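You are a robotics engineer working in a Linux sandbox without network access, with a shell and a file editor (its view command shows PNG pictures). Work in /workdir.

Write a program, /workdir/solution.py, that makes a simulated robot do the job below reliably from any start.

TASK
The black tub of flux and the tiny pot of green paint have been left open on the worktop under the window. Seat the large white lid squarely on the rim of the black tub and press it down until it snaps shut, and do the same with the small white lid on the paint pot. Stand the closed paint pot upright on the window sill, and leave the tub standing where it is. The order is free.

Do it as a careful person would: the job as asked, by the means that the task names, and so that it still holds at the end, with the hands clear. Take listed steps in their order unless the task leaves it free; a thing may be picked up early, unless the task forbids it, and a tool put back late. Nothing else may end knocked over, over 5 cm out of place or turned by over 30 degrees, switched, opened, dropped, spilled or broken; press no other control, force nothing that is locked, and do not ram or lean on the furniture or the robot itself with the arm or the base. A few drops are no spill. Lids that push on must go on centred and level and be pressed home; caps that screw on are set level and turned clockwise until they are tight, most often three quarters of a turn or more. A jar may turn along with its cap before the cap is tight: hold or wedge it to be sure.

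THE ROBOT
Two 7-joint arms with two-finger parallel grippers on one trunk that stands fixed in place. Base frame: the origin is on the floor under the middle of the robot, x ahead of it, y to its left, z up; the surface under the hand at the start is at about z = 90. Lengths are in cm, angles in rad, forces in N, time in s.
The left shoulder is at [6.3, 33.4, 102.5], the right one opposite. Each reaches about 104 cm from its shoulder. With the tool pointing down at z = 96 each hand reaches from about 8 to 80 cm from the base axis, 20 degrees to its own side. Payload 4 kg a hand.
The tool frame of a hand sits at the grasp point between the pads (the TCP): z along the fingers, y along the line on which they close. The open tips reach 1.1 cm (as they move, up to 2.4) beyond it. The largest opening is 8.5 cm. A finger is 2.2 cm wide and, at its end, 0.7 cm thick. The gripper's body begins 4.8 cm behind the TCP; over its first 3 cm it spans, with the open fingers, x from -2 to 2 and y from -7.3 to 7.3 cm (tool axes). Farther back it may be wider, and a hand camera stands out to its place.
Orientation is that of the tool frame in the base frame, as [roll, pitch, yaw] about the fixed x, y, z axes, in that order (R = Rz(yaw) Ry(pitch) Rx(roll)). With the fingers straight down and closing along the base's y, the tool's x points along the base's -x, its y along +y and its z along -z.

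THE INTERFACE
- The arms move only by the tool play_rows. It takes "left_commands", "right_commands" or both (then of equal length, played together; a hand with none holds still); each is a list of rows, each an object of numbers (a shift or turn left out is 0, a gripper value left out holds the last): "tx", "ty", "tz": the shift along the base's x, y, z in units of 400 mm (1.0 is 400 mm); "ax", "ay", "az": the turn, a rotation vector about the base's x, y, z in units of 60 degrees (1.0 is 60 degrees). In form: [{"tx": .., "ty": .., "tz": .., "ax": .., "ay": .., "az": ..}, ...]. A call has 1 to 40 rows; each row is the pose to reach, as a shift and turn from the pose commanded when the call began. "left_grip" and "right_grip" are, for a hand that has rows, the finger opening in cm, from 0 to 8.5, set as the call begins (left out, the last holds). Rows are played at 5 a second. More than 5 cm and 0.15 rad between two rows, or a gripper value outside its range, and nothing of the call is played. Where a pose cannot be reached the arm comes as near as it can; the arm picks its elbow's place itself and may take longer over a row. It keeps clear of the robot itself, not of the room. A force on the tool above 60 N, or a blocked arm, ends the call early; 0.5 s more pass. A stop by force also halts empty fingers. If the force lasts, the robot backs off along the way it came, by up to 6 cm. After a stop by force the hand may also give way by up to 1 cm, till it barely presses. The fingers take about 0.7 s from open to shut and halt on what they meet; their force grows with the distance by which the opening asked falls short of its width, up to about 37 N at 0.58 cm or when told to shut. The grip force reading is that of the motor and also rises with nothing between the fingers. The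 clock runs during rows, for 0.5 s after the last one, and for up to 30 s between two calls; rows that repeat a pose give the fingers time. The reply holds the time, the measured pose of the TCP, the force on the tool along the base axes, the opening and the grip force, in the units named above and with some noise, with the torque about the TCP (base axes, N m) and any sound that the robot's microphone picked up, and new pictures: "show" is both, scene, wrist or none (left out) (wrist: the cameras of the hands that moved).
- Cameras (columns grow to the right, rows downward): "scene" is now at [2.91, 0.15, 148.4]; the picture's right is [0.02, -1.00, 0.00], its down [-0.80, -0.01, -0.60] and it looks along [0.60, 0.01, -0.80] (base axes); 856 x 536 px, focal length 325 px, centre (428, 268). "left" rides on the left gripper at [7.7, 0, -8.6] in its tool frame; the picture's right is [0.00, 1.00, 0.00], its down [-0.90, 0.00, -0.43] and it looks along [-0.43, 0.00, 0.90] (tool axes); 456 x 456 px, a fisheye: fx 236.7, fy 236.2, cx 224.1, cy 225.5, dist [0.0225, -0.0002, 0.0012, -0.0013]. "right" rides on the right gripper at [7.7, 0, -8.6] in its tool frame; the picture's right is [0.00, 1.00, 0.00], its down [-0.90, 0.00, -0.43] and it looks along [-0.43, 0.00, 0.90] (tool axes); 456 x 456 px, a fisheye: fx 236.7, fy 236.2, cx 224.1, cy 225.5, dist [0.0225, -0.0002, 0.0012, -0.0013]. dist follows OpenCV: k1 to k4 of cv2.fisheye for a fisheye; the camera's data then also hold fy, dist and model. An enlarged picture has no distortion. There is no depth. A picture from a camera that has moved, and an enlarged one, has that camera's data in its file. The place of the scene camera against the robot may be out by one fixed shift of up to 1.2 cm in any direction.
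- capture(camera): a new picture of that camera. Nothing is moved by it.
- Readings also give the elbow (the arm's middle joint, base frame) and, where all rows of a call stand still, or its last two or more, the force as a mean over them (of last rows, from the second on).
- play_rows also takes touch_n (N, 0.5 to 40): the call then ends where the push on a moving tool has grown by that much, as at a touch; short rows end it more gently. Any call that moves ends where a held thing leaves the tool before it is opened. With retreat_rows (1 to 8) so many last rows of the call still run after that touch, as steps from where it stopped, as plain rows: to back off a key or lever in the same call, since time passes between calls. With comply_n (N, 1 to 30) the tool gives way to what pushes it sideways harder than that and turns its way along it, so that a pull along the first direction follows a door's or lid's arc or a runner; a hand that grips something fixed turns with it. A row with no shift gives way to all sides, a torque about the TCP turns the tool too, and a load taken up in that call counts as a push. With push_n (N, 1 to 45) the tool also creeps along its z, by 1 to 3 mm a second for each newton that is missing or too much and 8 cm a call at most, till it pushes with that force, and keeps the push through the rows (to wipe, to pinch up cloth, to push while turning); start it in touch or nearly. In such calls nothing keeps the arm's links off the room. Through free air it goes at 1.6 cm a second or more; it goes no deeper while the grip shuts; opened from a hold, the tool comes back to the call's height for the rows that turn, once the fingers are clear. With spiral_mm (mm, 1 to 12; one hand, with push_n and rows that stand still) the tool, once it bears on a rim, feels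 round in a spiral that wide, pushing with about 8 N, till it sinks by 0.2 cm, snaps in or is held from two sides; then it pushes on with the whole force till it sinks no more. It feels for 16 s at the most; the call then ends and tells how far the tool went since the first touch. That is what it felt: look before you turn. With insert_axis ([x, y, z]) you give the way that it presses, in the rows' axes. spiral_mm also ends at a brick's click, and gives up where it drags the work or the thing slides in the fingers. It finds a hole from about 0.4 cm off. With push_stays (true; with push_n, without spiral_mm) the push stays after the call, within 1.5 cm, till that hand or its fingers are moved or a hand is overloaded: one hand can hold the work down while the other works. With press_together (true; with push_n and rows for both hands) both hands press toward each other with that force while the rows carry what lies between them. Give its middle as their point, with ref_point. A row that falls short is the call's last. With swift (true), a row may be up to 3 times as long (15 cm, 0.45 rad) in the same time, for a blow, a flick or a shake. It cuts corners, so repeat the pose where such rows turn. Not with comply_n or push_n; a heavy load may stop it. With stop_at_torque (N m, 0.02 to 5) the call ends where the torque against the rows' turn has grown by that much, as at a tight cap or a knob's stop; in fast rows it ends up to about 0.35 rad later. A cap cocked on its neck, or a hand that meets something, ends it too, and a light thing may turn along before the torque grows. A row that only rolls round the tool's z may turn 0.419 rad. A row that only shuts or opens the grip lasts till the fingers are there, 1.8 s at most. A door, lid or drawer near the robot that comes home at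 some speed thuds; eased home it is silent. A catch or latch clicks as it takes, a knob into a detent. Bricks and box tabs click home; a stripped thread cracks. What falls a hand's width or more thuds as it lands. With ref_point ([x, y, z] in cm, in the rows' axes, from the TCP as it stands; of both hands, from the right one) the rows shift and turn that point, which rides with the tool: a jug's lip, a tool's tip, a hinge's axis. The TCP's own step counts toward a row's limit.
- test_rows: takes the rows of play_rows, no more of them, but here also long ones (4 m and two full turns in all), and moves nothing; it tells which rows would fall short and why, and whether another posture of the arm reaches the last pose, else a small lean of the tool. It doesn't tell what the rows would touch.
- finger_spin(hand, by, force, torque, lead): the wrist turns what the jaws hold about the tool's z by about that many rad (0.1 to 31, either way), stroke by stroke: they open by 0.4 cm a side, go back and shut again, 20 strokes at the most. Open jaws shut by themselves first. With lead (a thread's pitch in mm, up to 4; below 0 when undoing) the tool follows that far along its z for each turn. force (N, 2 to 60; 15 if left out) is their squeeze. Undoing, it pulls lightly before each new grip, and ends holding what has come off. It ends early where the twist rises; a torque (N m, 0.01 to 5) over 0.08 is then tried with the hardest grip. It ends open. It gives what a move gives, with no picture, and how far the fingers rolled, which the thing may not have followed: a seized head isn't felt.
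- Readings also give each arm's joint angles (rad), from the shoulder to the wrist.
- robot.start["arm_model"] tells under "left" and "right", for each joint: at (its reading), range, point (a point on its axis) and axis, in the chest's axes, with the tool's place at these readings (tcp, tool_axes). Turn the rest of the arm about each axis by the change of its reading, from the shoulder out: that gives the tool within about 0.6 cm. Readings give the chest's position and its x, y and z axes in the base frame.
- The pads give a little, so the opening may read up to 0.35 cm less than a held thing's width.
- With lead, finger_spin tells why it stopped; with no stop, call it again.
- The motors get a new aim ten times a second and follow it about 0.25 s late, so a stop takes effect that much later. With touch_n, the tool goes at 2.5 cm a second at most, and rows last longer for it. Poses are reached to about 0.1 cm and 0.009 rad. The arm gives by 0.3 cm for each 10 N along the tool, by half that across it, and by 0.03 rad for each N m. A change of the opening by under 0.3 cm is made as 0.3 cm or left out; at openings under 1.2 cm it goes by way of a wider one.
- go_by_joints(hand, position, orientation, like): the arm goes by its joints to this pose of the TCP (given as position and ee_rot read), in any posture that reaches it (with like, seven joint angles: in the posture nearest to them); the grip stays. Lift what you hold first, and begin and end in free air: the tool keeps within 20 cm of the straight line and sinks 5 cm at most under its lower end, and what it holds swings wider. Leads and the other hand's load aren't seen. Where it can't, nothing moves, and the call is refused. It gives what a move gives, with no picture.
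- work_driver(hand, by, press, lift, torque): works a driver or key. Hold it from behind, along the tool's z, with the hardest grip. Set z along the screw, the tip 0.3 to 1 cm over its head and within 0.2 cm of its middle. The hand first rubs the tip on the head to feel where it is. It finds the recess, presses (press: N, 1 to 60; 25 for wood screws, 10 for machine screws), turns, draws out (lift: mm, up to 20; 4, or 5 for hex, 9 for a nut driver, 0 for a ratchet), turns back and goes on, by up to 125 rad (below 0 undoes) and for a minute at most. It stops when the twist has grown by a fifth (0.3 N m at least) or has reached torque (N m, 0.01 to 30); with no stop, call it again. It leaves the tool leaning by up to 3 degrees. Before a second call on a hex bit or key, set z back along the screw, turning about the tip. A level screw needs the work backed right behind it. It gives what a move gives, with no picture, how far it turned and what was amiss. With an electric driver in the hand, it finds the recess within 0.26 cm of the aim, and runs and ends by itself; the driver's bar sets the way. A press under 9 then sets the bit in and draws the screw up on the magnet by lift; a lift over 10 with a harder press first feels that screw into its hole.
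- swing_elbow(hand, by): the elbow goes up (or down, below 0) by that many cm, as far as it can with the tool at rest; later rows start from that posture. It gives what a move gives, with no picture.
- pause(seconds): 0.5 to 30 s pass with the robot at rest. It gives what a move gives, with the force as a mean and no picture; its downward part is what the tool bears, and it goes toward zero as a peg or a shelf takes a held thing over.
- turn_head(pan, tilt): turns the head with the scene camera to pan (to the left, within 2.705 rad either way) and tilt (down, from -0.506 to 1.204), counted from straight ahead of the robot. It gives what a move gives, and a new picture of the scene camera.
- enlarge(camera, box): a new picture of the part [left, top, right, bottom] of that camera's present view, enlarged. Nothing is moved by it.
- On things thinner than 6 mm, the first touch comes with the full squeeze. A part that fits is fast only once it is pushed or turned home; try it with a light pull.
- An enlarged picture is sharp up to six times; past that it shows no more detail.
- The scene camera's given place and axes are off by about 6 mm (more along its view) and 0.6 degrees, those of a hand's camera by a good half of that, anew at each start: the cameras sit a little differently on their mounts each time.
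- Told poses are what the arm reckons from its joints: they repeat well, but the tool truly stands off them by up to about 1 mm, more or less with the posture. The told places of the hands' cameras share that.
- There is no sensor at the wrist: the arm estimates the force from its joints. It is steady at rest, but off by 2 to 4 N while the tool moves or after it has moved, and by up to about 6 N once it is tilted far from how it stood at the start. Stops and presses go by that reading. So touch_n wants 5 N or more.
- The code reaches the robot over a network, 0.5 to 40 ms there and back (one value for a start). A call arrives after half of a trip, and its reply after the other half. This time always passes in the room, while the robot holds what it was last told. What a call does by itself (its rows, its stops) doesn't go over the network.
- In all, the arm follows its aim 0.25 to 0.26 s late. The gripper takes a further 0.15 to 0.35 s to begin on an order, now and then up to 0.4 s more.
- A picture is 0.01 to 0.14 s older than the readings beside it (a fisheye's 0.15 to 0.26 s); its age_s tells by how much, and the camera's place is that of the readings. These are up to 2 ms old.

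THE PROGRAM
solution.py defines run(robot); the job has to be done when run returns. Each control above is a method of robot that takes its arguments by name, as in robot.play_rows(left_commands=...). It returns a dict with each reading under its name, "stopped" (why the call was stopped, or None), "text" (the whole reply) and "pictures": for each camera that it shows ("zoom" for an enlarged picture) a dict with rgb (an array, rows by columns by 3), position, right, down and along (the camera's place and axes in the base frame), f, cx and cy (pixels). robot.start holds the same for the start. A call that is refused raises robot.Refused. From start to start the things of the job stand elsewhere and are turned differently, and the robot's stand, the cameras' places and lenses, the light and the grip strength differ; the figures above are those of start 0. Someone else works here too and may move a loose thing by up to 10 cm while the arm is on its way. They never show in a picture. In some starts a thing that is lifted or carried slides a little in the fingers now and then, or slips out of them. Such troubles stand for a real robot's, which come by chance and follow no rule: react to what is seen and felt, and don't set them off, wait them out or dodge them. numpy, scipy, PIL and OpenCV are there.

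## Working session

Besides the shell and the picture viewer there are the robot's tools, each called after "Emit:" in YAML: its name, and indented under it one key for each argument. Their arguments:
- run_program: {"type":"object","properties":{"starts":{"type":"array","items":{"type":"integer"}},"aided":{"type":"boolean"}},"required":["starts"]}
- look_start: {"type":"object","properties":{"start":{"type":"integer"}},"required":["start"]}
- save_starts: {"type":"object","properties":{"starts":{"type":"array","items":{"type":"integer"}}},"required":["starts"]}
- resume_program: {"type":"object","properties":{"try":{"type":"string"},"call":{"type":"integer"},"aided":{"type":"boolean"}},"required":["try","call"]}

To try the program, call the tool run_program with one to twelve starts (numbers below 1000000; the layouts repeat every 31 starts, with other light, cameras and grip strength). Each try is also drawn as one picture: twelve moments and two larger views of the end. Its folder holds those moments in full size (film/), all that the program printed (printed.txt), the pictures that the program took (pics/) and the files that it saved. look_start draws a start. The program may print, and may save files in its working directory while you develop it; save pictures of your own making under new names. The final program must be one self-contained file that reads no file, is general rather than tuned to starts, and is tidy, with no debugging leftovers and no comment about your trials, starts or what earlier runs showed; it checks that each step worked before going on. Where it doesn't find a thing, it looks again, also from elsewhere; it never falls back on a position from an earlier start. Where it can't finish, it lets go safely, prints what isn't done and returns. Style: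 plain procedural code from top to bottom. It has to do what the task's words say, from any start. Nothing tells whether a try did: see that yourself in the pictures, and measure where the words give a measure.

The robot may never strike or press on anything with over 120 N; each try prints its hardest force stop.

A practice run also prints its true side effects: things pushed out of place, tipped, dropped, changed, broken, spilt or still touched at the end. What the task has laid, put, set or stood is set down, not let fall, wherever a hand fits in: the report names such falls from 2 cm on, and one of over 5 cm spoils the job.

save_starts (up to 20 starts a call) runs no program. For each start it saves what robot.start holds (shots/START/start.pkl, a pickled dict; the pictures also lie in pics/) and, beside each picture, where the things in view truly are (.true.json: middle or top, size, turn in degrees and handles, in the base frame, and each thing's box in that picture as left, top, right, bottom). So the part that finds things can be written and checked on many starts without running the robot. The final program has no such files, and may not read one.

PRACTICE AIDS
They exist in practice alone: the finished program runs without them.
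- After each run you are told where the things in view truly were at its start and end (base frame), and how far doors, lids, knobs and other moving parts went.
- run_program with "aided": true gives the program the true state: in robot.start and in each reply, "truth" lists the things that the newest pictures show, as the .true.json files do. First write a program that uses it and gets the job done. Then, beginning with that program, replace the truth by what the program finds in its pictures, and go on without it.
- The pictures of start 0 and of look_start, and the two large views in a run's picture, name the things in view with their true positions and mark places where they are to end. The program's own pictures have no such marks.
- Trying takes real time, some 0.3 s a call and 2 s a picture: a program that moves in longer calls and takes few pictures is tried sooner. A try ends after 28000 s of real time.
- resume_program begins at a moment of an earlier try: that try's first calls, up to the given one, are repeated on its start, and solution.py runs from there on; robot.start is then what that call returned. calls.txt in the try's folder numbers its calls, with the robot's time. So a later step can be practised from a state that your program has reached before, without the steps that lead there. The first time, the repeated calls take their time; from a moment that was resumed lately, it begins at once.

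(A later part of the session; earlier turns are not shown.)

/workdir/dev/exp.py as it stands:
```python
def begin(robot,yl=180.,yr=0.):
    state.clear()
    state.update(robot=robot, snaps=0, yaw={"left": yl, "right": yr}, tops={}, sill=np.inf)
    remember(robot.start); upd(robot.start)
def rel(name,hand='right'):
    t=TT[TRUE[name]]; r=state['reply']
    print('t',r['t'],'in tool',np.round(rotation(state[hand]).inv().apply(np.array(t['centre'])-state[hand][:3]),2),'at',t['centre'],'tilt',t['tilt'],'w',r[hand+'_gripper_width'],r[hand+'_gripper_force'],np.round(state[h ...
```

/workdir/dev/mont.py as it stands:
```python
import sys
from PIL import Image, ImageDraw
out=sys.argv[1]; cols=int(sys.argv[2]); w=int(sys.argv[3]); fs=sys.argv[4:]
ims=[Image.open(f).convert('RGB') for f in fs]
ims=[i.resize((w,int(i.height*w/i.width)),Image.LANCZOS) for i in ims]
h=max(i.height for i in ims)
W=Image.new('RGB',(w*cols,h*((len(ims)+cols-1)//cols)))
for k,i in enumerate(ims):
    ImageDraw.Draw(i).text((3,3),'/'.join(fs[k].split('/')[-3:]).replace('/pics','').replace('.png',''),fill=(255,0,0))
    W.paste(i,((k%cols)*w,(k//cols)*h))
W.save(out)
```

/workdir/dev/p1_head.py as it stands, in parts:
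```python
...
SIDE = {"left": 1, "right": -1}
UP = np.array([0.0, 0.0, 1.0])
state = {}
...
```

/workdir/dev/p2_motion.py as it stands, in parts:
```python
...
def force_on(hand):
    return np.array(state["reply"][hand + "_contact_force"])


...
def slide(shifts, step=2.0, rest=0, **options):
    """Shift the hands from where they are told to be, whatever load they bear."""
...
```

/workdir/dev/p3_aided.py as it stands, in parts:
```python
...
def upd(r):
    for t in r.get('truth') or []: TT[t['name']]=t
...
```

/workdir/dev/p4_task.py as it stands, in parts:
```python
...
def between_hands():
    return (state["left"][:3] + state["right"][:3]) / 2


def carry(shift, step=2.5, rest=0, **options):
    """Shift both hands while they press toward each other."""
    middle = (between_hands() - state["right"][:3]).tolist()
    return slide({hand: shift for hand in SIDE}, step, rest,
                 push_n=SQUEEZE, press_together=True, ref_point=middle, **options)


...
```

Emit:
resume_program:
  try: "runs/009_start0"
  call: 64
  aided: true

```text
start 0: the program ran to its end; ended at 129 s after 11 calls; force stops 0; side effects: none; picture: runs/013_start0/film.png
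truly, at the start (base frame, cm): flux tub middle [41.7, -14.1, 95.6], turned 125.0 degrees; paint tester pot middle [66.9, -28.5, 92.6], turned 8.0 degrees; garden window sill top [83.0, -7.5, 99.6], turned -90.0 degrees; flux tub lid middle [46.0, 15.0, 90.6], turned -90.0 degrees; paint tester pot lid middle [46.0, -32.0, 90.6], turned -90.0 degrees
truly, at the end (base frame, cm): flux tub middle [41.7, -14.1, 95.6], turned 125.0 degrees; paint tester pot middle [81.6, -29.5, 102.2], turned 6.0 degrees; garden window sill top [83.0, -7.5, 99.6], turned -90.0 degrees; flux tub lid middle [42.6, -0.8, 90.6], turned -64.0 degrees; paint tester pot lid middle [81.6, -29.4, 104.5], turned -89.0 degrees; stubby screwdriver middle [79.5, 13.0, 101.2], turned -85.0 degrees
t 103.4 rel [-0.32 -0.02 -2.12] tilt 0 -89.0 mid [46.4 14.9 94.6] L-R [-2.90e-01  1.33e+01 -1.00e-02] [ 0.2  7.6 -0.6] [ 2.5 -9.3 -2.4]
t 105.0 rel [-0.26 -0.05 -2.13] tilt 0 -89.0 mid [46.5 14.9 94.6] L-R [-0.28 13.25 -0.02] [-0.1 13.1  0.7] [  0.4 -12.4  -1.8]
t 107.5 rel [-0.36 -0.02 -2.02] tilt 0 -89.0 mid [ 46.5  14.9 105.4] L-R [-0.22 13.23 -0.02] [ 0.1 10.1 -0.9] [  0.3 -11.6  -2.2]
t 109.2 rel [-0.34  0.01 -2.05] tilt 0 -89.0 mid [ 45.4   8.  105.4] L-R [-0.19 13.28 -0.04] [-1.   7.  -0.7] [ 1.  -8.3 -2.3]
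t 110.9 rel [-0.29 -0.02 -2.04] tilt 0 -90.0 mid [ 44.4   1.  105.4] L-R [-0.03 13.29 -0.07] [-1.7  7.8  1.5] [ 1.8 -6.  -1.1]
t 112.7 rel [-0.28 -0.03 -2.12] tilt 1 -91.0 mid [ 43.4  -6.  105.4] L-R [ 0.06 13.28 -0.16] [-0.1  7.9  0.5] [ 0.8 -6.9 -2. ]
t 114.4 rel [-0.32 -0.04 -2.14] tilt 1 -90.0 mid [ 42.4 -13.  105.4] L-R [ 0.04 13.26 -0.08] [ 0.8  7.6 -0.2] [ 0.3 -8.1 -0.6]
t 119.7 rel [-0.41 -0.04 -2.08] tilt 1 -90.0 mid [ 46.4  14.9 105.5] L-R [-0.11 13.31 -0.13] [0.1 4.7 1.2] [ 2.2 -6.5 -1.1]
t 123.4 rel [-0.35 -0.04 -2.08] tilt 1 -89.0 mid [ 42.4 -13.1 105.5] L-R [-0.2  13.3  -0.15] [-0.3  3.6  1.4] [ 1.8 -2.5 -1.6]
t 126.4 rel [ -3.73 -15.91 -14.9 ] tilt 0 -64.0 mid [ 46.3  15.1 105.5] L-R [-0.03 10.14  0.02] [0.2 1.7 1. ] [ 0.2 -2.9 -0.8]
t 129.0 rel [  0.25  12.26 -14.84] tilt 0 -64.0 mid [ 42.4 -13.1 105.4] L-R [-8.000e-02  1.009e+01  1.000e-02] [-0.1  2.9  2.5] [ 1.8 -2.9 -1.4]
```

```bash
cd /workdir; cat dev/p1_head.py dev/p2_motion.py dev/p4_task.py dev/p3_aided.py dev/exp.py > solution.py; cat >> solution.py <<'EOF'
def pk():
    t=TT['flux tub lid']; print('t',state['reply']['t'],'rel',np.round(np.array(t['centre'])-between_hands(),2),'tilt',t['tilt'],t['yaw'],'mid',np.round(between_hands(),1),'L-R',np.round(state['left'][:3]-state['right'][:3],2).tolist(),force_on('left'),force_on('right'))
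def run(robot):
    global SQUEEZE
    begin(robot,450,-90); upd(robot.capture(camera='right'))
    SQUEEZE=14.
    pk(); carry(np.zeros(3),rest=6); pk()
    c=lambda d,step:slide({h:d for h in SIDE},step)
    c(10.8*UP,step=1.2); pk()
    for i in range(4):
        c(np.array([-1,-7.,0]),step=1.2); pk()
    for i in range(5):
        c(np.array([4,28.,0])*(-1)**i,step=1.2+0.6*i); pk()
    for i in range(4):
        c(np.array([20,-20.,0])*(-1)**i,step=2); pk()
    upd(robot.capture(camera='scene'))
    for h in SIDE: robot.enlarge(camera=h,box=[160,235,296,371])
EOF
```

```text
(no output)
```

Emit:
resume_program:
  try: "runs/009_start0"
  call: 64
  aided: true

```text
start 0: the program ran to its end; ended at 146 s after 19 calls; force stops 0; side effects: sill tub lid is still touched; picture: runs/014_start0/film.png
truly, at the start (base frame, cm): flux tub middle [41.7, -14.1, 95.6], turned 125.0 degrees; paint tester pot middle [66.9, -28.5, 92.6], turned 8.0 degrees; garden window sill top [83.0, -7.5, 99.6], turned -90.0 degrees; flux tub lid middle [46.0, 15.0, 90.6], turned -90.0 degrees; paint tester pot lid middle [46.0, -32.0, 90.6], turned -90.0 degrees
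truly, at the end (base frame, cm): flux tub middle [41.7, -14.1, 95.6], turned 125.0 degrees; paint tester pot middle [81.6, -29.5, 102.2], turned 6.0 degrees; garden window sill top [83.0, -7.5, 99.6], turned -90.0 degrees; flux tub lid middle [46.2, 14.9, 103.3], turned -89.0 degrees; stubby screwdriver middle [79.5, 13.0, 101.2], turned -85.0 degrees; mug middle [34.4, 56.7, 94.5], turned 110.0 degrees; wipes box middle [82.8, 39.0, 107.1], turned -90.0 degrees; crumpled rag middle [87.4, 24.1, 103.8]; crumpled rag middle [84.1, 41.8, 117.4]
t 103.4 rel [-0.32 -0.02 -2.12] tilt 0 -89.0 mid [46.4 14.9 94.6] L-R [-0.29, 13.3, -0.01] [ 0.2  7.6 -0.6] [ 2.5 -9.3 -2.4]
t 105.3 rel [-0.28 -0.01 -2.1 ] tilt 0 -88.0 mid [46.5 14.9 94.6] L-R [-0.38, 13.25, 0.0] [ 0.6 12.8 -0.4] [ -0.1 -14.8  -0.4]
t 107.9 rel [-0.34 -0.03 -2.12] tilt 0 -88.0 mid [ 46.5  14.9 105.4] L-R [-0.38, 13.23, -0.12] [-2.  12.3  0.6] [ -1.2 -12.6  -3. ]
t 109.6 rel [-0.36  0.02 -2.1 ] tilt 0 -89.0 mid [ 45.5   8.  105.4] L-R [-0.16, 13.21, -0.07] [ 1.  13.3 -0.5] [  0.9 -13.3  -1.6]
t 111.3 rel [-0.27 -0.03 -2.09] tilt 1 -89.0 mid [ 44.5   1.  105.4] L-R [-0.13, 13.24, -0.15] [-0.7 12.5  0.5] [  0.  -11.8  -2.6]
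t 113.1 rel [-0.28 -0.04 -2.11] tilt 0 -90.0 mid [ 43.5  -6.  105.4] L-R [0.02, 13.22, -0.12] [ 0.1 15.   1.1] [  0.6 -12.   -1.1]
t 114.8 rel [-0.29  0.03 -2.1 ] tilt 1 -92.0 mid [ 42.5 -12.9 105.4] L-R [0.26, 13.21, -0.14] [ 1.2 13.  -0.1] [  1.2 -12.5  -1.6]
t 120.1 rel [-0.38 -0.02 -2.11] tilt 0 -88.0 mid [ 46.5  14.9 105.4] L-R [-0.33, 13.22, -0.09] [-0.3 11.8  0. ] [  0.9 -14.6  -0.7]
t 123.8 rel [-0.37  0.02 -2.08] tilt 1 -91.0 mid [ 42.5 -12.9 105.4] L-R [0.18, 13.23, -0.24] [ 0.  15.1 -0.9] [ -0.6 -14.2  -0.5]
t 126.8 rel [-0.38  0.02 -2.1 ] tilt 1 -88.0 mid [ 46.5  14.9 105.4] L-R [-0.43, 13.22, -0.02] [-0.7 13.8  0.7] [  0.  -13.6  -1.4]
t 129.3 rel [-0.3   0.01 -2.11] tilt 2 -91.0 mid [ 42.5 -12.9 105.4] L-R [0.19, 13.21, -0.23] [-0.2 14.5 -0.5] [  0.8 -14.9  -1.2]
t 131.4 rel [-0.3   0.02 -2.11] tilt 2 -88.0 mid [ 46.5  14.9 105.4] L-R [-0.43, 13.24, -0.08] [ 0.  12.3  0.9] [  0.9 -12.4  -1.7]
t 135.0 rel [-0.37 -0.04 -2.06] tilt 2 -91.0 mid [ 66.5  -5.  105.5] L-R [0.08, 13.23, -0.17] [-1.6  8.6  0.2] [-1.1 -7.  -1.1]
t 138.5 rel [-0.32 -0.03 -2.14] tilt 3 -89.0 mid [ 46.5  14.9 105.4] L-R [-0.27, 13.22, -0.19] [-2.5 13.2  0.2] [  3.  -14.   -1.7]
t 142.0 rel [-0.4  -0.03 -2.1 ] tilt 3 -91.0 mid [ 66.5  -5.  105.5] L-R [0.07, 13.24, -0.05] [0.6 8.5 1. ] [ 0.8 -7.1 -2.2]
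t 145.5 rel [-0.36  0.01 -2.12] tilt 3 -89.0 mid [ 46.6  14.9 105.4] L-R [-0.28, 13.21, -0.06] [-1.4 11.9  1.9] [  0.7 -13.9  -2.5]
```

```bash
cd /workdir; D=runs/014_start0/pics; python3 dev/mont.py /tmp/a.png 3 520 $(ls $D/*zoom.png | tail -2) $(ls $D/*scene.png | tail -1)
```

```text
(no output)
```

View /tmp/a.png

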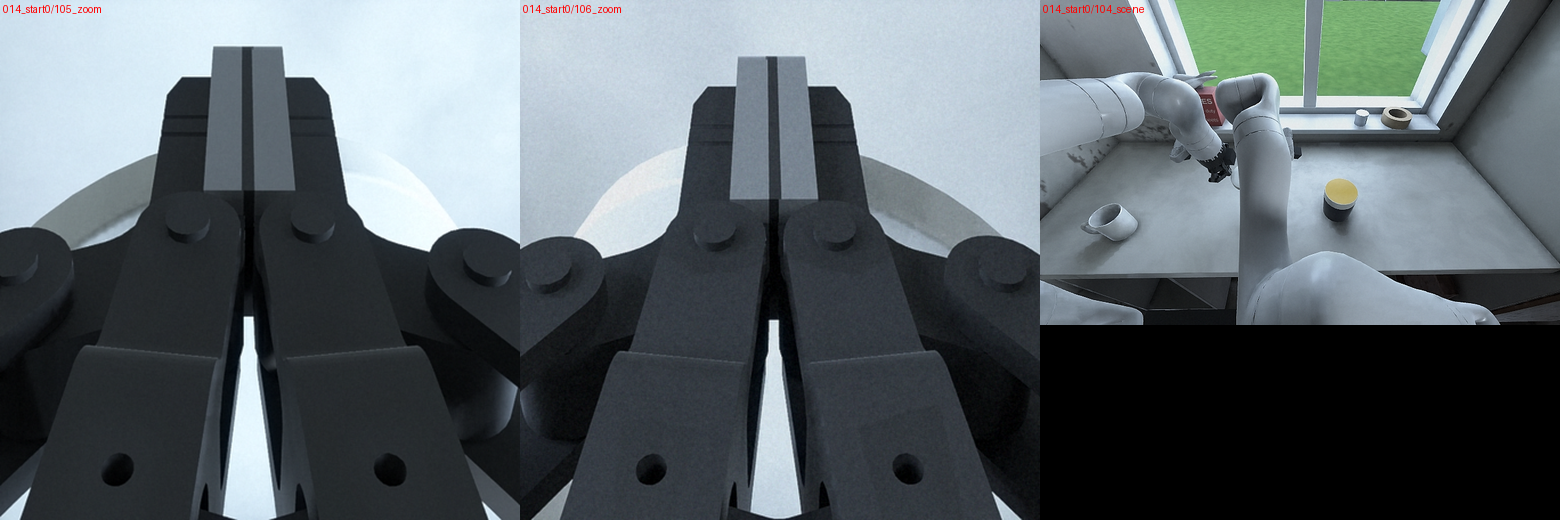

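```bash
cd /workdir; cat dev/p1_head.py dev/p2_motion.py dev/p4_task.py dev/p3_aided.py dev/exp.py > solution.py; cat >> solution.py <<'EOF'
def pk(m=''):
    t=TT['flux tub lid']; u=TT['flux tub']; print(m,'lid-tub',np.round(np.array(t['centre'])-u['centre']-[0,0,5.4],2),'tilt',t['tilt'],'tub',u['centre'],u['tilt'],'rel',np.round(np.array(t['centre'])-between_hands(),2),force_on('left'),force_on('right'))
def run(robot):
    begin(robot,450,-90); upd(robot.capture(camera='right'));upd(robot.capture(camera='scene'))
    c=lambda d,step,rest=0:slide({h:d for h in SIDE},step,rest)
    for off in ([0.2,0],[0,0.2],[-0.3,0],[0,-0.3],[0.4,0],[0,0.45],[-0.6,0]):
        for k in range(2):
            c(np.array(TT['flux tub']['centre'])+[off[0],off[1],6.9]-np.array(TT['flux tub lid']['centre']),2,2)
        upd(robot.capture(camera='scene'))
        pk('OFF %s'%off)
        c(-1.1*UP,0.25,1); pk('   ')
        c(-0.5*UP,0.25,1); pk('   ')
        c(1.6*UP,0.5)
EOF
```

```text
(no output)
```

Emit:
resume_program:
  try: "runs/014_start0"
  call: 71
  aided: true

```text
start 0: the program ran to its end; ended at 160 s after 44 calls; force stops 0; side effects: sill tub lid is still touched; picture: runs/015_start0/film.png
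truly, at the start (base frame, cm): flux tub middle [41.7, -14.1, 95.6], turned 125.0 degrees; paint tester pot middle [66.9, -28.5, 92.6], turned 8.0 degrees; garden window sill top [83.0, -7.5, 99.6], turned -90.0 degrees; flux tub lid middle [46.0, 15.0, 90.6], turned -90.0 degrees; paint tester pot lid middle [46.0, -32.0, 90.6], turned -90.0 degrees
truly, at the end (base frame, cm): flux tub middle [41.7, -14.1, 95.6], turned 125.0 degrees; paint tester pot middle [81.6, -29.5, 102.2], turned 6.0 degrees; garden window sill top [83.0, -7.5, 99.6], turned -90.0 degrees; flux tub lid middle [41.0, -14.1, 102.6], turned -91.0 degrees; paint tester pot lid middle [81.6, -29.4, 104.5], turned -89.0 degrees; stubby screwdriver middle [79.5, 13.0, 101.2], turned -85.0 degrees
  -14.   -0.3]
    lid-tub [0.2 0.  0.3] tilt 0 tub [41.7, -14.1, 95.6] 0 rel [-0.32  0.01 -2.14] [-0.8 13.4  0. ] [ -0.1 -14.6  -0.8]
    lid-tub [0.2 0.  0. ] tilt 0 tub [41.7, -14.1, 95.6] 0 rel [-0.34  0.   -2.12] [ 0.2 14.7  3.5] [  1.2 -15.4   2.4]
OFF [0, 0.2] lid-tub [0.  0.2 1.5] tilt 1 tub [41.9, -14.1, 95.6] 0 rel [-0.3   0.03 -2.11] [ 0.1 12.3  0.2] [  0.9 -15.4  -2.7]
    lid-tub [0.  0.2 0.5] tilt 0 tub [41.9, -14.1, 95.6] 0 rel [-0.33  0.02 -2.05] [-0.4 14.5  0.2] [ -0.6 -13.9  -0.3]
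    lid-tub [0.  0.2 0. ] tilt 0 tub [41.9, -14.1, 95.6] 0 rel [-0.34  0.01 -2.11] [-1.1 14.2  1. ] [  1.  -16.8  -0.2]
OFF [-0.3, 0] lid-tub [-0.3  0.   1.5] tilt 1 tub [41.9, -14.1, 95.6] 0 rel [-0.36  0.   -2.13] [-0.3 12.9 -1.2] [ -0.2 -15.5  -2.4]
    lid-tub [-0.3  0.   0.5] tilt 3 tub [41.9, -14.1, 95.6] 0 rel [-0.34  0.04 -2.13] [ 0.4 13.9  2.6] [ -0.4 -12.3  -0.8]
    lid-tub [-0.3  0.   0.3] tilt 5 tub [41.9, -14.1, 95.6] 0 rel [-0.36  0.03 -2.12] [-1.6 14.   9.3] [ -0.6 -14.3   5.2]
OFF [0, -0.3] lid-tub [ 0.  -0.3  1.5] tilt 5 tub [41.9, -14.1, 95.6] 0 rel [-0.35  0.04 -2.11] [-0.1 12.9  1.1] [ -0.3 -13.2  -1.2]
    lid-tub [ 0.  -0.3  0.7] tilt 1 tub [41.9, -14.1, 95.6] 0 rel [-0.35  0.05 -2.03] [-0.3 14.8  7.5] [ -1.5 -12.9  -1.7]
    lid-tub [ 0.  -0.4  0.5] tilt 4 tub [41.9, -14.1, 95.6] 0 rel [-0.38 -0.01 -1.94] [-0.9 15.3 11.4] [ -1.5 -15.8  -0.3]
OFF [0.4, 0] lid-tub [0.4 0.  1.5] tilt 1 tub [41.8, -14.1, 95.6] 0 rel [-0.48  0.03 -1.97] [ 0.4 13.7  1.5] [  0.1 -15.4  -2.2]
    lid-tub [0.4 0.  0.5] tilt 4 tub [41.8, -14.1, 95.6] 0 rel [-0.51  0.04 -1.88] [ 0.  13.5  0.8] [  0.  -14.3  -0.5]
    lid-tub [0.4 0.  0.4] tilt 6 tub [41.8, -14.1, 95.6] 0 rel [-0.56  0.04 -1.8 ] [-0.4 14.2  6.7] [ -1.3 -14.2   4.3]
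OFF [0, 0.45] lid-tub [0.  0.5 1.5] tilt 6 tub [41.8, -14.1, 95.6] 0 rel [-0.48  0.04 -1.82] [-1.4 12.8  1.4] [  1.  -16.   -1.8]
    lid-tub [0.  0.5 0.7] tilt 2 tub [41.8, -14.1, 95.6] 0 rel [-0.53  0.03 -1.78] [ 1.1 13.5  2.7] [  0.3 -14.2   8.8]
    lid-tub [0.  0.5 0.4] tilt 5 tub [41.8, -14.1, 95.6] 0 rel [-0.58  0.04 -1.75] [-1.9 12.7  2.9] [ -0.3 -13.7  14.3]
OFF [-0.6, 0] lid-tub [-0.7  0.   1.5] tilt 2 tub [41.7, -14.1, 95.6] 0 rel [-0.66  0.05 -1.75] [-0.3 12.7  1. ] [  2.2 -12.6  -2. ]
    lid-tub [-0.7 -0.1  0.5] tilt 5 tub [41.7, -14.1, 95.6] 0 rel [-0.7  -0.04 -1.8 ] [-1.3 14.1  6. ] [  1.  -16.1  -0.8]
    lid-tub [-0.7 -0.1  0.4] tilt 7 tub [41.7, -14.1, 95.6] 0 rel [-0.74 -0.05 -1.71] [ 0.4 12.1 10.6] [ -0.4 -14.6   7.4]
```

```bash
cd /workdir; head -9 $(ls -d runs/*_start0 | tail -1)/printed.txt | cut -c1-250
```

```text
OFF [0.2, 0] lid-tub [0.2 0.  1.4] tilt 1 tub [41.7, -14.1, 95.6] 0 rel [-0.3   0.03 -2.1 ] [-1.1 14.7 -0.2] [ -1.  -14.   -0.3]
    lid-tub [0.2 0.  0.3] tilt 0 tub [41.7, -14.1, 95.6] 0 rel [-0.32  0.01 -2.14] [-0.8 13.4  0. ] [ -0.1 -14.6  -0.8]
    lid-tub [0.2 0.  0. ] tilt 0 tub [41.7, -14.1, 95.6] 0 rel [-0.34  0.   -2.12] [ 0.2 14.7  3.5] [  1.2 -15.4   2.4]
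OFF [0, 0.2] lid-tub [0.  0.2 1.5] tilt 1 tub [41.9, -14.1, 95.6] 0 rel [-0.3   0.03 -2.11] [ 0.1 12.3  0.2] [  0.9 -15.4  -2.7]
    lid-tub [0.  0.2 0.5] tilt 0 tub [41.9, -14.1, 95.6] 0 rel [-0.33  0.02 -2.05] [-0.4 14.5  0.2] [ -0.6 -13.9  -0.3]
    lid-tub [0.  0.2 0. ] tilt 0 tub [41.9, -14.1, 95.6] 0 rel [-0.34  0.01 -2.11] [-1.1 14.2  1. ] [  1.  -16.8  -0.2]
OFF [-0.3, 0] lid-tub [-0.3  0.   1.5] tilt 1 tub [41.9, -14.1, 95.6] 0 rel [-0.36  0.   -2.13] [-0.3 12.9 -1.2] [ -0.2 -15.5  -2.4]
    lid-tub [-0.3  0.   0.5] tilt 3 tub [41.9, -14.1, 95.6] 0 rel [-0.34  0.04 -2.13] [ 0.4 13.9  2.6] [ -0.4 -12.3  -0.8]
    lid-tub [-0.3  0.   0.3] tilt 5 tub [41.9, -14.1, 95.6] 0 rel [-0.36  0.03 -2.12] [-1.6 14.   9.3] [ -0.6 -14.3   5.2]
```

```bash
cd /workdir; ls; ls dev runs; wc -l dev/*.py; cat dev/p1_head.py dev/p2_motion.py
```

```text
dev
pics
runs
shots
solution.py
start0
dev:
base.py
exp.py
mont.py
p1_head.py
p2_motion.py
p3_aided.py
p4_task.py

runs:
002_start1
004_start0
005_start0
006_start26
007_start26
008_start26
009_start0
009_start1
009_start17
009_start8
010_start17
011_start8
012_start8
013_start0
014_start0
015_start0
   64 dev/base.py
    7 dev/exp.py
   11 dev/mont.py
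   40 dev/p1_head.py
  215 dev/p2_motion.py
   85 dev/p3_aided.py
  253 dev/p4_task.py
  675 total
"""Close the flux tub and the paint pot, and stand the pot on the window sill.

The right hand's camera measures the round tops of the four things. The small lid is
carried in the right hand's jaws. The large lid is wider than the jaws open, so it is
carried between the flat sides of both shut hands.

Lengths are in cm and angles in degrees. A pose is [x, y, z, yaw, swing_x, swing_y]:
fingers down with the camera toward yaw, then the tips swung out toward (x, y).
"""
import cv2
import numpy as np
from scipy.optimize import least_squares
from scipy.spatial.transform import Rotation

WORKTOP_Z = 90.0
SILL_Z = 99.6
SILL_DEPTH = 12.0
RADIUS = {"tub": 5.15, "pot": 2.55, "large lid": 5.6, "small lid": 2.8}
HEIGHT = {"tub": 11.2, "pot": 5.2, "large lid": 1.2, "small lid": 1.2}
LID_OF = {"tub": "large lid", "pot": "small lid"}
SEATED_RISE = 0.4  # a seated lid's top above the rim

SHOULDER = {"left": np.array([6.3, 33.4, 102.5]), "right": np.array([6.3, -33.4, 102.5])}
WRIST_TO_TCP = 31.0
WRIST_REACH = (29.0, 70.0)
CAMERA_IN_TOOL = np.array([7.7, 0.0, -8.6])
CAMERA_VIEW = np.array([-0.43, 0.0, 0.903])
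FINGER_HALF_WIDTH = 1.1
OPEN = 8.5
FORWARD_YAW = {"left": 360.0, "right": 0.0}  # each wrist's own way round to "camera ahead"
SIDE = {"left": 1, "right": -1}
UP = np.array([0.0, 0.0, 1.0])

state = {}


class Trouble(Exception):
    """A step that did not work out."""


# ---------------------------------------------------------------- poses and moves

def heading(angle):
    return np.array([np.cos(np.radians(angle)), np.sin(np.radians(angle)), 0.0])


def apart(a, b):
    return float(np.hypot(a[0] - b[0], a[1] - b[1]))


def rotation(pose):
    swing = Rotation.from_rotvec([pose[5], -pose[4], 0.0], degrees=True)
    return swing * Rotation.from_euler("xz", [180.0, pose[3]], degrees=True)


def leaning(hand, azimuth, tilt, roll=0.0):
    """The angles of a hand whose tips lean toward azimuth, camera on top when roll is 0."""
    return np.r_[FORWARD_YAW[hand] + azimuth + roll, tilt * heading(azimuth)[:2]]


def pose_with(tool_point, place, angles):
    """The pose that brings a point of the tool frame to a place."""
    pose = np.r_[0.0, 0.0, 0.0, angles]
    pose[:3] = place - rotation(pose).apply(tool_point)
    return pose


def shifted(pose, shift):
    return np.r_[pose[:3] + shift, pose[3:]]


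def tip_reach(opening):
    """How far the finger tips stand beyond the TCP at this opening."""
    return np.sqrt(5.75 ** 2 - (opening / 2 - 0.55) ** 2) - 3.3


def remember(reply):
    """Keep a reply's readings: both hands' poses, and the snaps heard so far."""
    state["reply"] = reply
    state["snaps"] += sum("snap" in line for line in reply["text"].splitlines() if line.startswith("heard"))
    for hand in SIDE:
        turn = Rotation.from_euler("xyz", reply[hand + "_ee_rot"])
        along = turn.apply(UP)
        lean = np.hypot(along[0], along[1])
        swing = along[:2] / max(lean, 1e-9) * np.degrees(np.arctan2(lean, -along[2]))
        upright = Rotation.from_rotvec([-swing[1], swing[0], 0.0], degrees=True) * turn
        camera_side = upright.apply([1.0, 0.0, 0.0])
        yaw = np.degrees(np.arctan2(camera_side[1], camera_side[0]))
        yaw += 360.0 * round((state["yaw"][hand] - yaw) / 360.0)
        state["yaw"][hand] = yaw
        state[hand] = np.r_[reply[hand + "_position"], yaw, swing]
    return reply


def opening_of(hand):
    return state["reply"][hand + "_gripper_width"]


def force_on(hand):
    return np.array(state["reply"][hand + "_contact_force"])


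def row(shift, turn=(0.0, 0.0, 0.0)):
    values = [v / 40.0 for v in shift] + [v / 60.0 for v in turn]
    return dict(zip(("tx", "ty", "tz", "ax", "ay", "az"), map(float, values)))


def play(rows, **options):
    commands = {hand + "_commands": its_rows for hand, its_rows in rows.items()}
    return remember(state["robot"].play_rows(**commands, **options))


def move(goals, step=4.0, rest=0, **options):
    """Take the hands straight to their poses. True if nothing stopped them."""
    starts = {hand: state[hand].copy() for hand in goals}
    count = 1
    for hand, goal in goals.items():
        way = goal - starts[hand]
        turn = abs(way[3]) + np.linalg.norm(way[4:])
        count = max(count, int(np.ceil(max(np.linalg.norm(way[:3]) / step, turn / 7.5))))
    for shares in np.array_split(np.arange(1, count + 1) / count, int(np.ceil(count / 22))):
        rows = {}
        for hand, goal in goals.items():
            poses = [starts[hand] + share * (goal - starts[hand]) for share in shares]
            back = rotation(state[hand]).inv()
            rows[hand] = [row(pose[:3] - state[hand][:3], (rotation(pose) * back).as_rotvec(degrees=True))
                          for pose in poses + poses[-1:] * rest]
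        if play(rows, **options)["stopped"]:
            return False
    return True


def slide(shifts, step=2.0, rest=0, **options):
    """Shift the hands from where they are told to be, whatever load they bear."""
    count = max(1, int(np.ceil(max(np.linalg.norm(shift) for shift in shifts.values()) / step)))
    count = min(count, 40 - rest)
    shares = [(i + 1) / count for i in range(count)] + [1.0] * rest
    rows = {hand: [row(share * np.asarray(shift)) for share in shares] for hand, shift in shifts.items()}
    return not play(rows, **options)["stopped"]


def set_grip(hand, opening):
    play({hand: [row(np.zeros(3))]}, **{hand + "_grip": float(opening)})
    return opening_of(hand)


def is_at(hand, pose, within=0.6):
    turned = np.degrees((rotation(pose) * rotation(state[hand]).inv()).magnitude())
    return np.linalg.norm(state[hand][:3] - pose[:3]) < within and turned < 3.0


# ---------------------------------------------------------------- reach and room

def hand_balls(opening):
    """Balls [x, y, z, radius] in the tool frame that cover the hand, its camera and the wrist."""
    tip = tip_reach(opening)
    balls = [[0, 0, -8, 3.9], [0, 0, -12, 4.4], [0, 0, -18, 5], [0, 0, -25, 5], [0, 0, -31, 6],
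             [7.7, 0, -10, 2.7], [6, 0, -16, 3.5], [-4.8, 0, -9.5, 2.4]]
    for side in (-1, 1):
        balls += [[0, side * 5.3, -7, 2.0], [0, side * (opening / 2 + 2.2), tip - 4.8, 1.7],
                  [0, side * (opening / 2 + 0.5), tip - 2.7, 1.2], [0, side * (opening / 2 + 0.3), tip - 1.1, 1.1]]
    return np.array(balls, float)


def room(pose, opening, ignore=(), load=None):
    """The least gap between the hand (with the ball round its load) and the things about it."""
    balls = hand_balls(opening)
    if load is not None:
        balls = np.vstack([balls, load])
    x, y, z = (pose[:3] + rotation(pose).apply(balls[:, :3])).T
    gaps = [np.where(balls[:, 2] < -5, z - WORKTOP_Z, np.inf)]
    if "sill" not in ignore:
        gaps.append(np.hypot(np.maximum(state["sill"] - x, 0), np.maximum(z - SILL_Z, 0)))
    gaps.append(state["sill"] + SILL_DEPTH - x)
    for name, top in state["tops"].items():
        if name not in ignore:
            beside = np.maximum(np.hypot(x - top[0], y - top[1]) - RADIUS[name], 0)
            gaps.append(np.hypot(beside, np.maximum(z - top[2], 0)))
    return float((np.min(gaps, axis=0) - balls[:, 3]).min())


def shoulder_to_wrist(hand, pose):
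    return pose[:3] - rotation(pose).apply(UP) * WRIST_TO_TCP - SHOULDER[hand]


def strain(hand, pose):
    """By how much the wrist lies outside the range in which the arm moves it well."""
    arm = shoulder_to_wrist(hand, pose)
    length = np.linalg.norm(arm)
    return max(length - WRIST_REACH[1], WRIST_REACH[0] - length, 14.0 - arm[0], 0.0)


def bearing(hand, place):
    """The direction from the shoulder to a place."""
    return float(np.degrees(np.arctan2(place[1] - SHOULDER[hand][1], place[0] - SHOULDER[hand][0])))


def awkwardness(hand, poses, opening, ignore=()):
    """Zero for poses that are in reach with room to spare; 100 or more for ones that won't do."""
    tightest = min(room(pose, opening, ignore) for pose in poses)
    return 100 * max(strain(hand, pose) for pose in poses) + 12 * max(2.5 - tightest, 0) + 100 * (tightest < 0.3)


def best_lean(hand, place, tilts, cost_of):
    """The azimuth and tilt for work at a place: little tilt, and along the arm if there is room."""
    natural = bearing(hand, place)
    choices = [(cost_of(leaning(hand, natural + off, tilt)) + 0.15 * abs(off) + tilt - tilts[0], natural + off, tilt)
               for off in range(-90, 91, 15) for tilt in tilts]
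    return min(choices)


def raised(hand, pose, lift):
    """The pose lifted, and drawn toward the shoulder if that takes it out of reach."""
    pose = shifted(pose, lift * UP)
    arm = shoulder_to_wrist(hand, pose)
    spare = np.sqrt(max((WRIST_REACH[1] + 1.5) ** 2 - arm[2] ** 2, 0)) / max(np.hypot(arm[0], arm[1]), 1e-6)
    return shifted(pose, min(spare - 1, 0) * np.r_[arm[:2], 0])


def travel(hand, goal, load=None, ignore=(), step=4.0, rest=0, **options):
    """Go to a pose by the lowest way that keeps clear of things. False if the load was lost."""
    start, opening = state[hand].copy(), opening_of(hand)
    wanted = min(2.0, room(start, opening, ignore, load) - 0.2, room(goal, opening, ignore, load) - 0.2)
    floor = min(start[2], goal[2])
    for lift in range(0, 31, 3):
        way = [raised(hand, end, floor + lift - end[2]) for end in (start, goal) if floor + lift > end[2] + 1]
        corners = [start] + way + [goal]
        poses = [pose for a, b in zip(corners, corners[1:]) for pose in np.linspace(a, b, 25)]
        if all(room(pose, opening, ignore, load) >= wanted for pose in poses):
            break
    else:
        raise Trouble(f"there is no clear way for the {hand} hand")
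    for corner in way:
        if not move({hand: corner}, step):
            break
    else:
        move({hand: goal}, step, rest, **options)
    if not state["reply"]["stopped"] and not is_at(hand, goal):
        move({hand: goal}, step, rest, **options)
    if not is_at(hand, goal, 1.0):
        raise Trouble(f"the {hand} hand did not get to where it was sent")


def park(hand):
    """Put a hand high at its own side, out of the head camera's view."""
    yaw = state[hand][3]
    if hand == "right":
        yaw = np.clip(yaw, -60, 180)
    else:
        yaw = np.clip(yaw, 180, 450)
    goal = np.r_[36.0, SIDE[hand] * 44.0, 118.0, yaw, 0.0, 0.0]
    if not is_at(hand, goal):
        travel(hand, goal)
```

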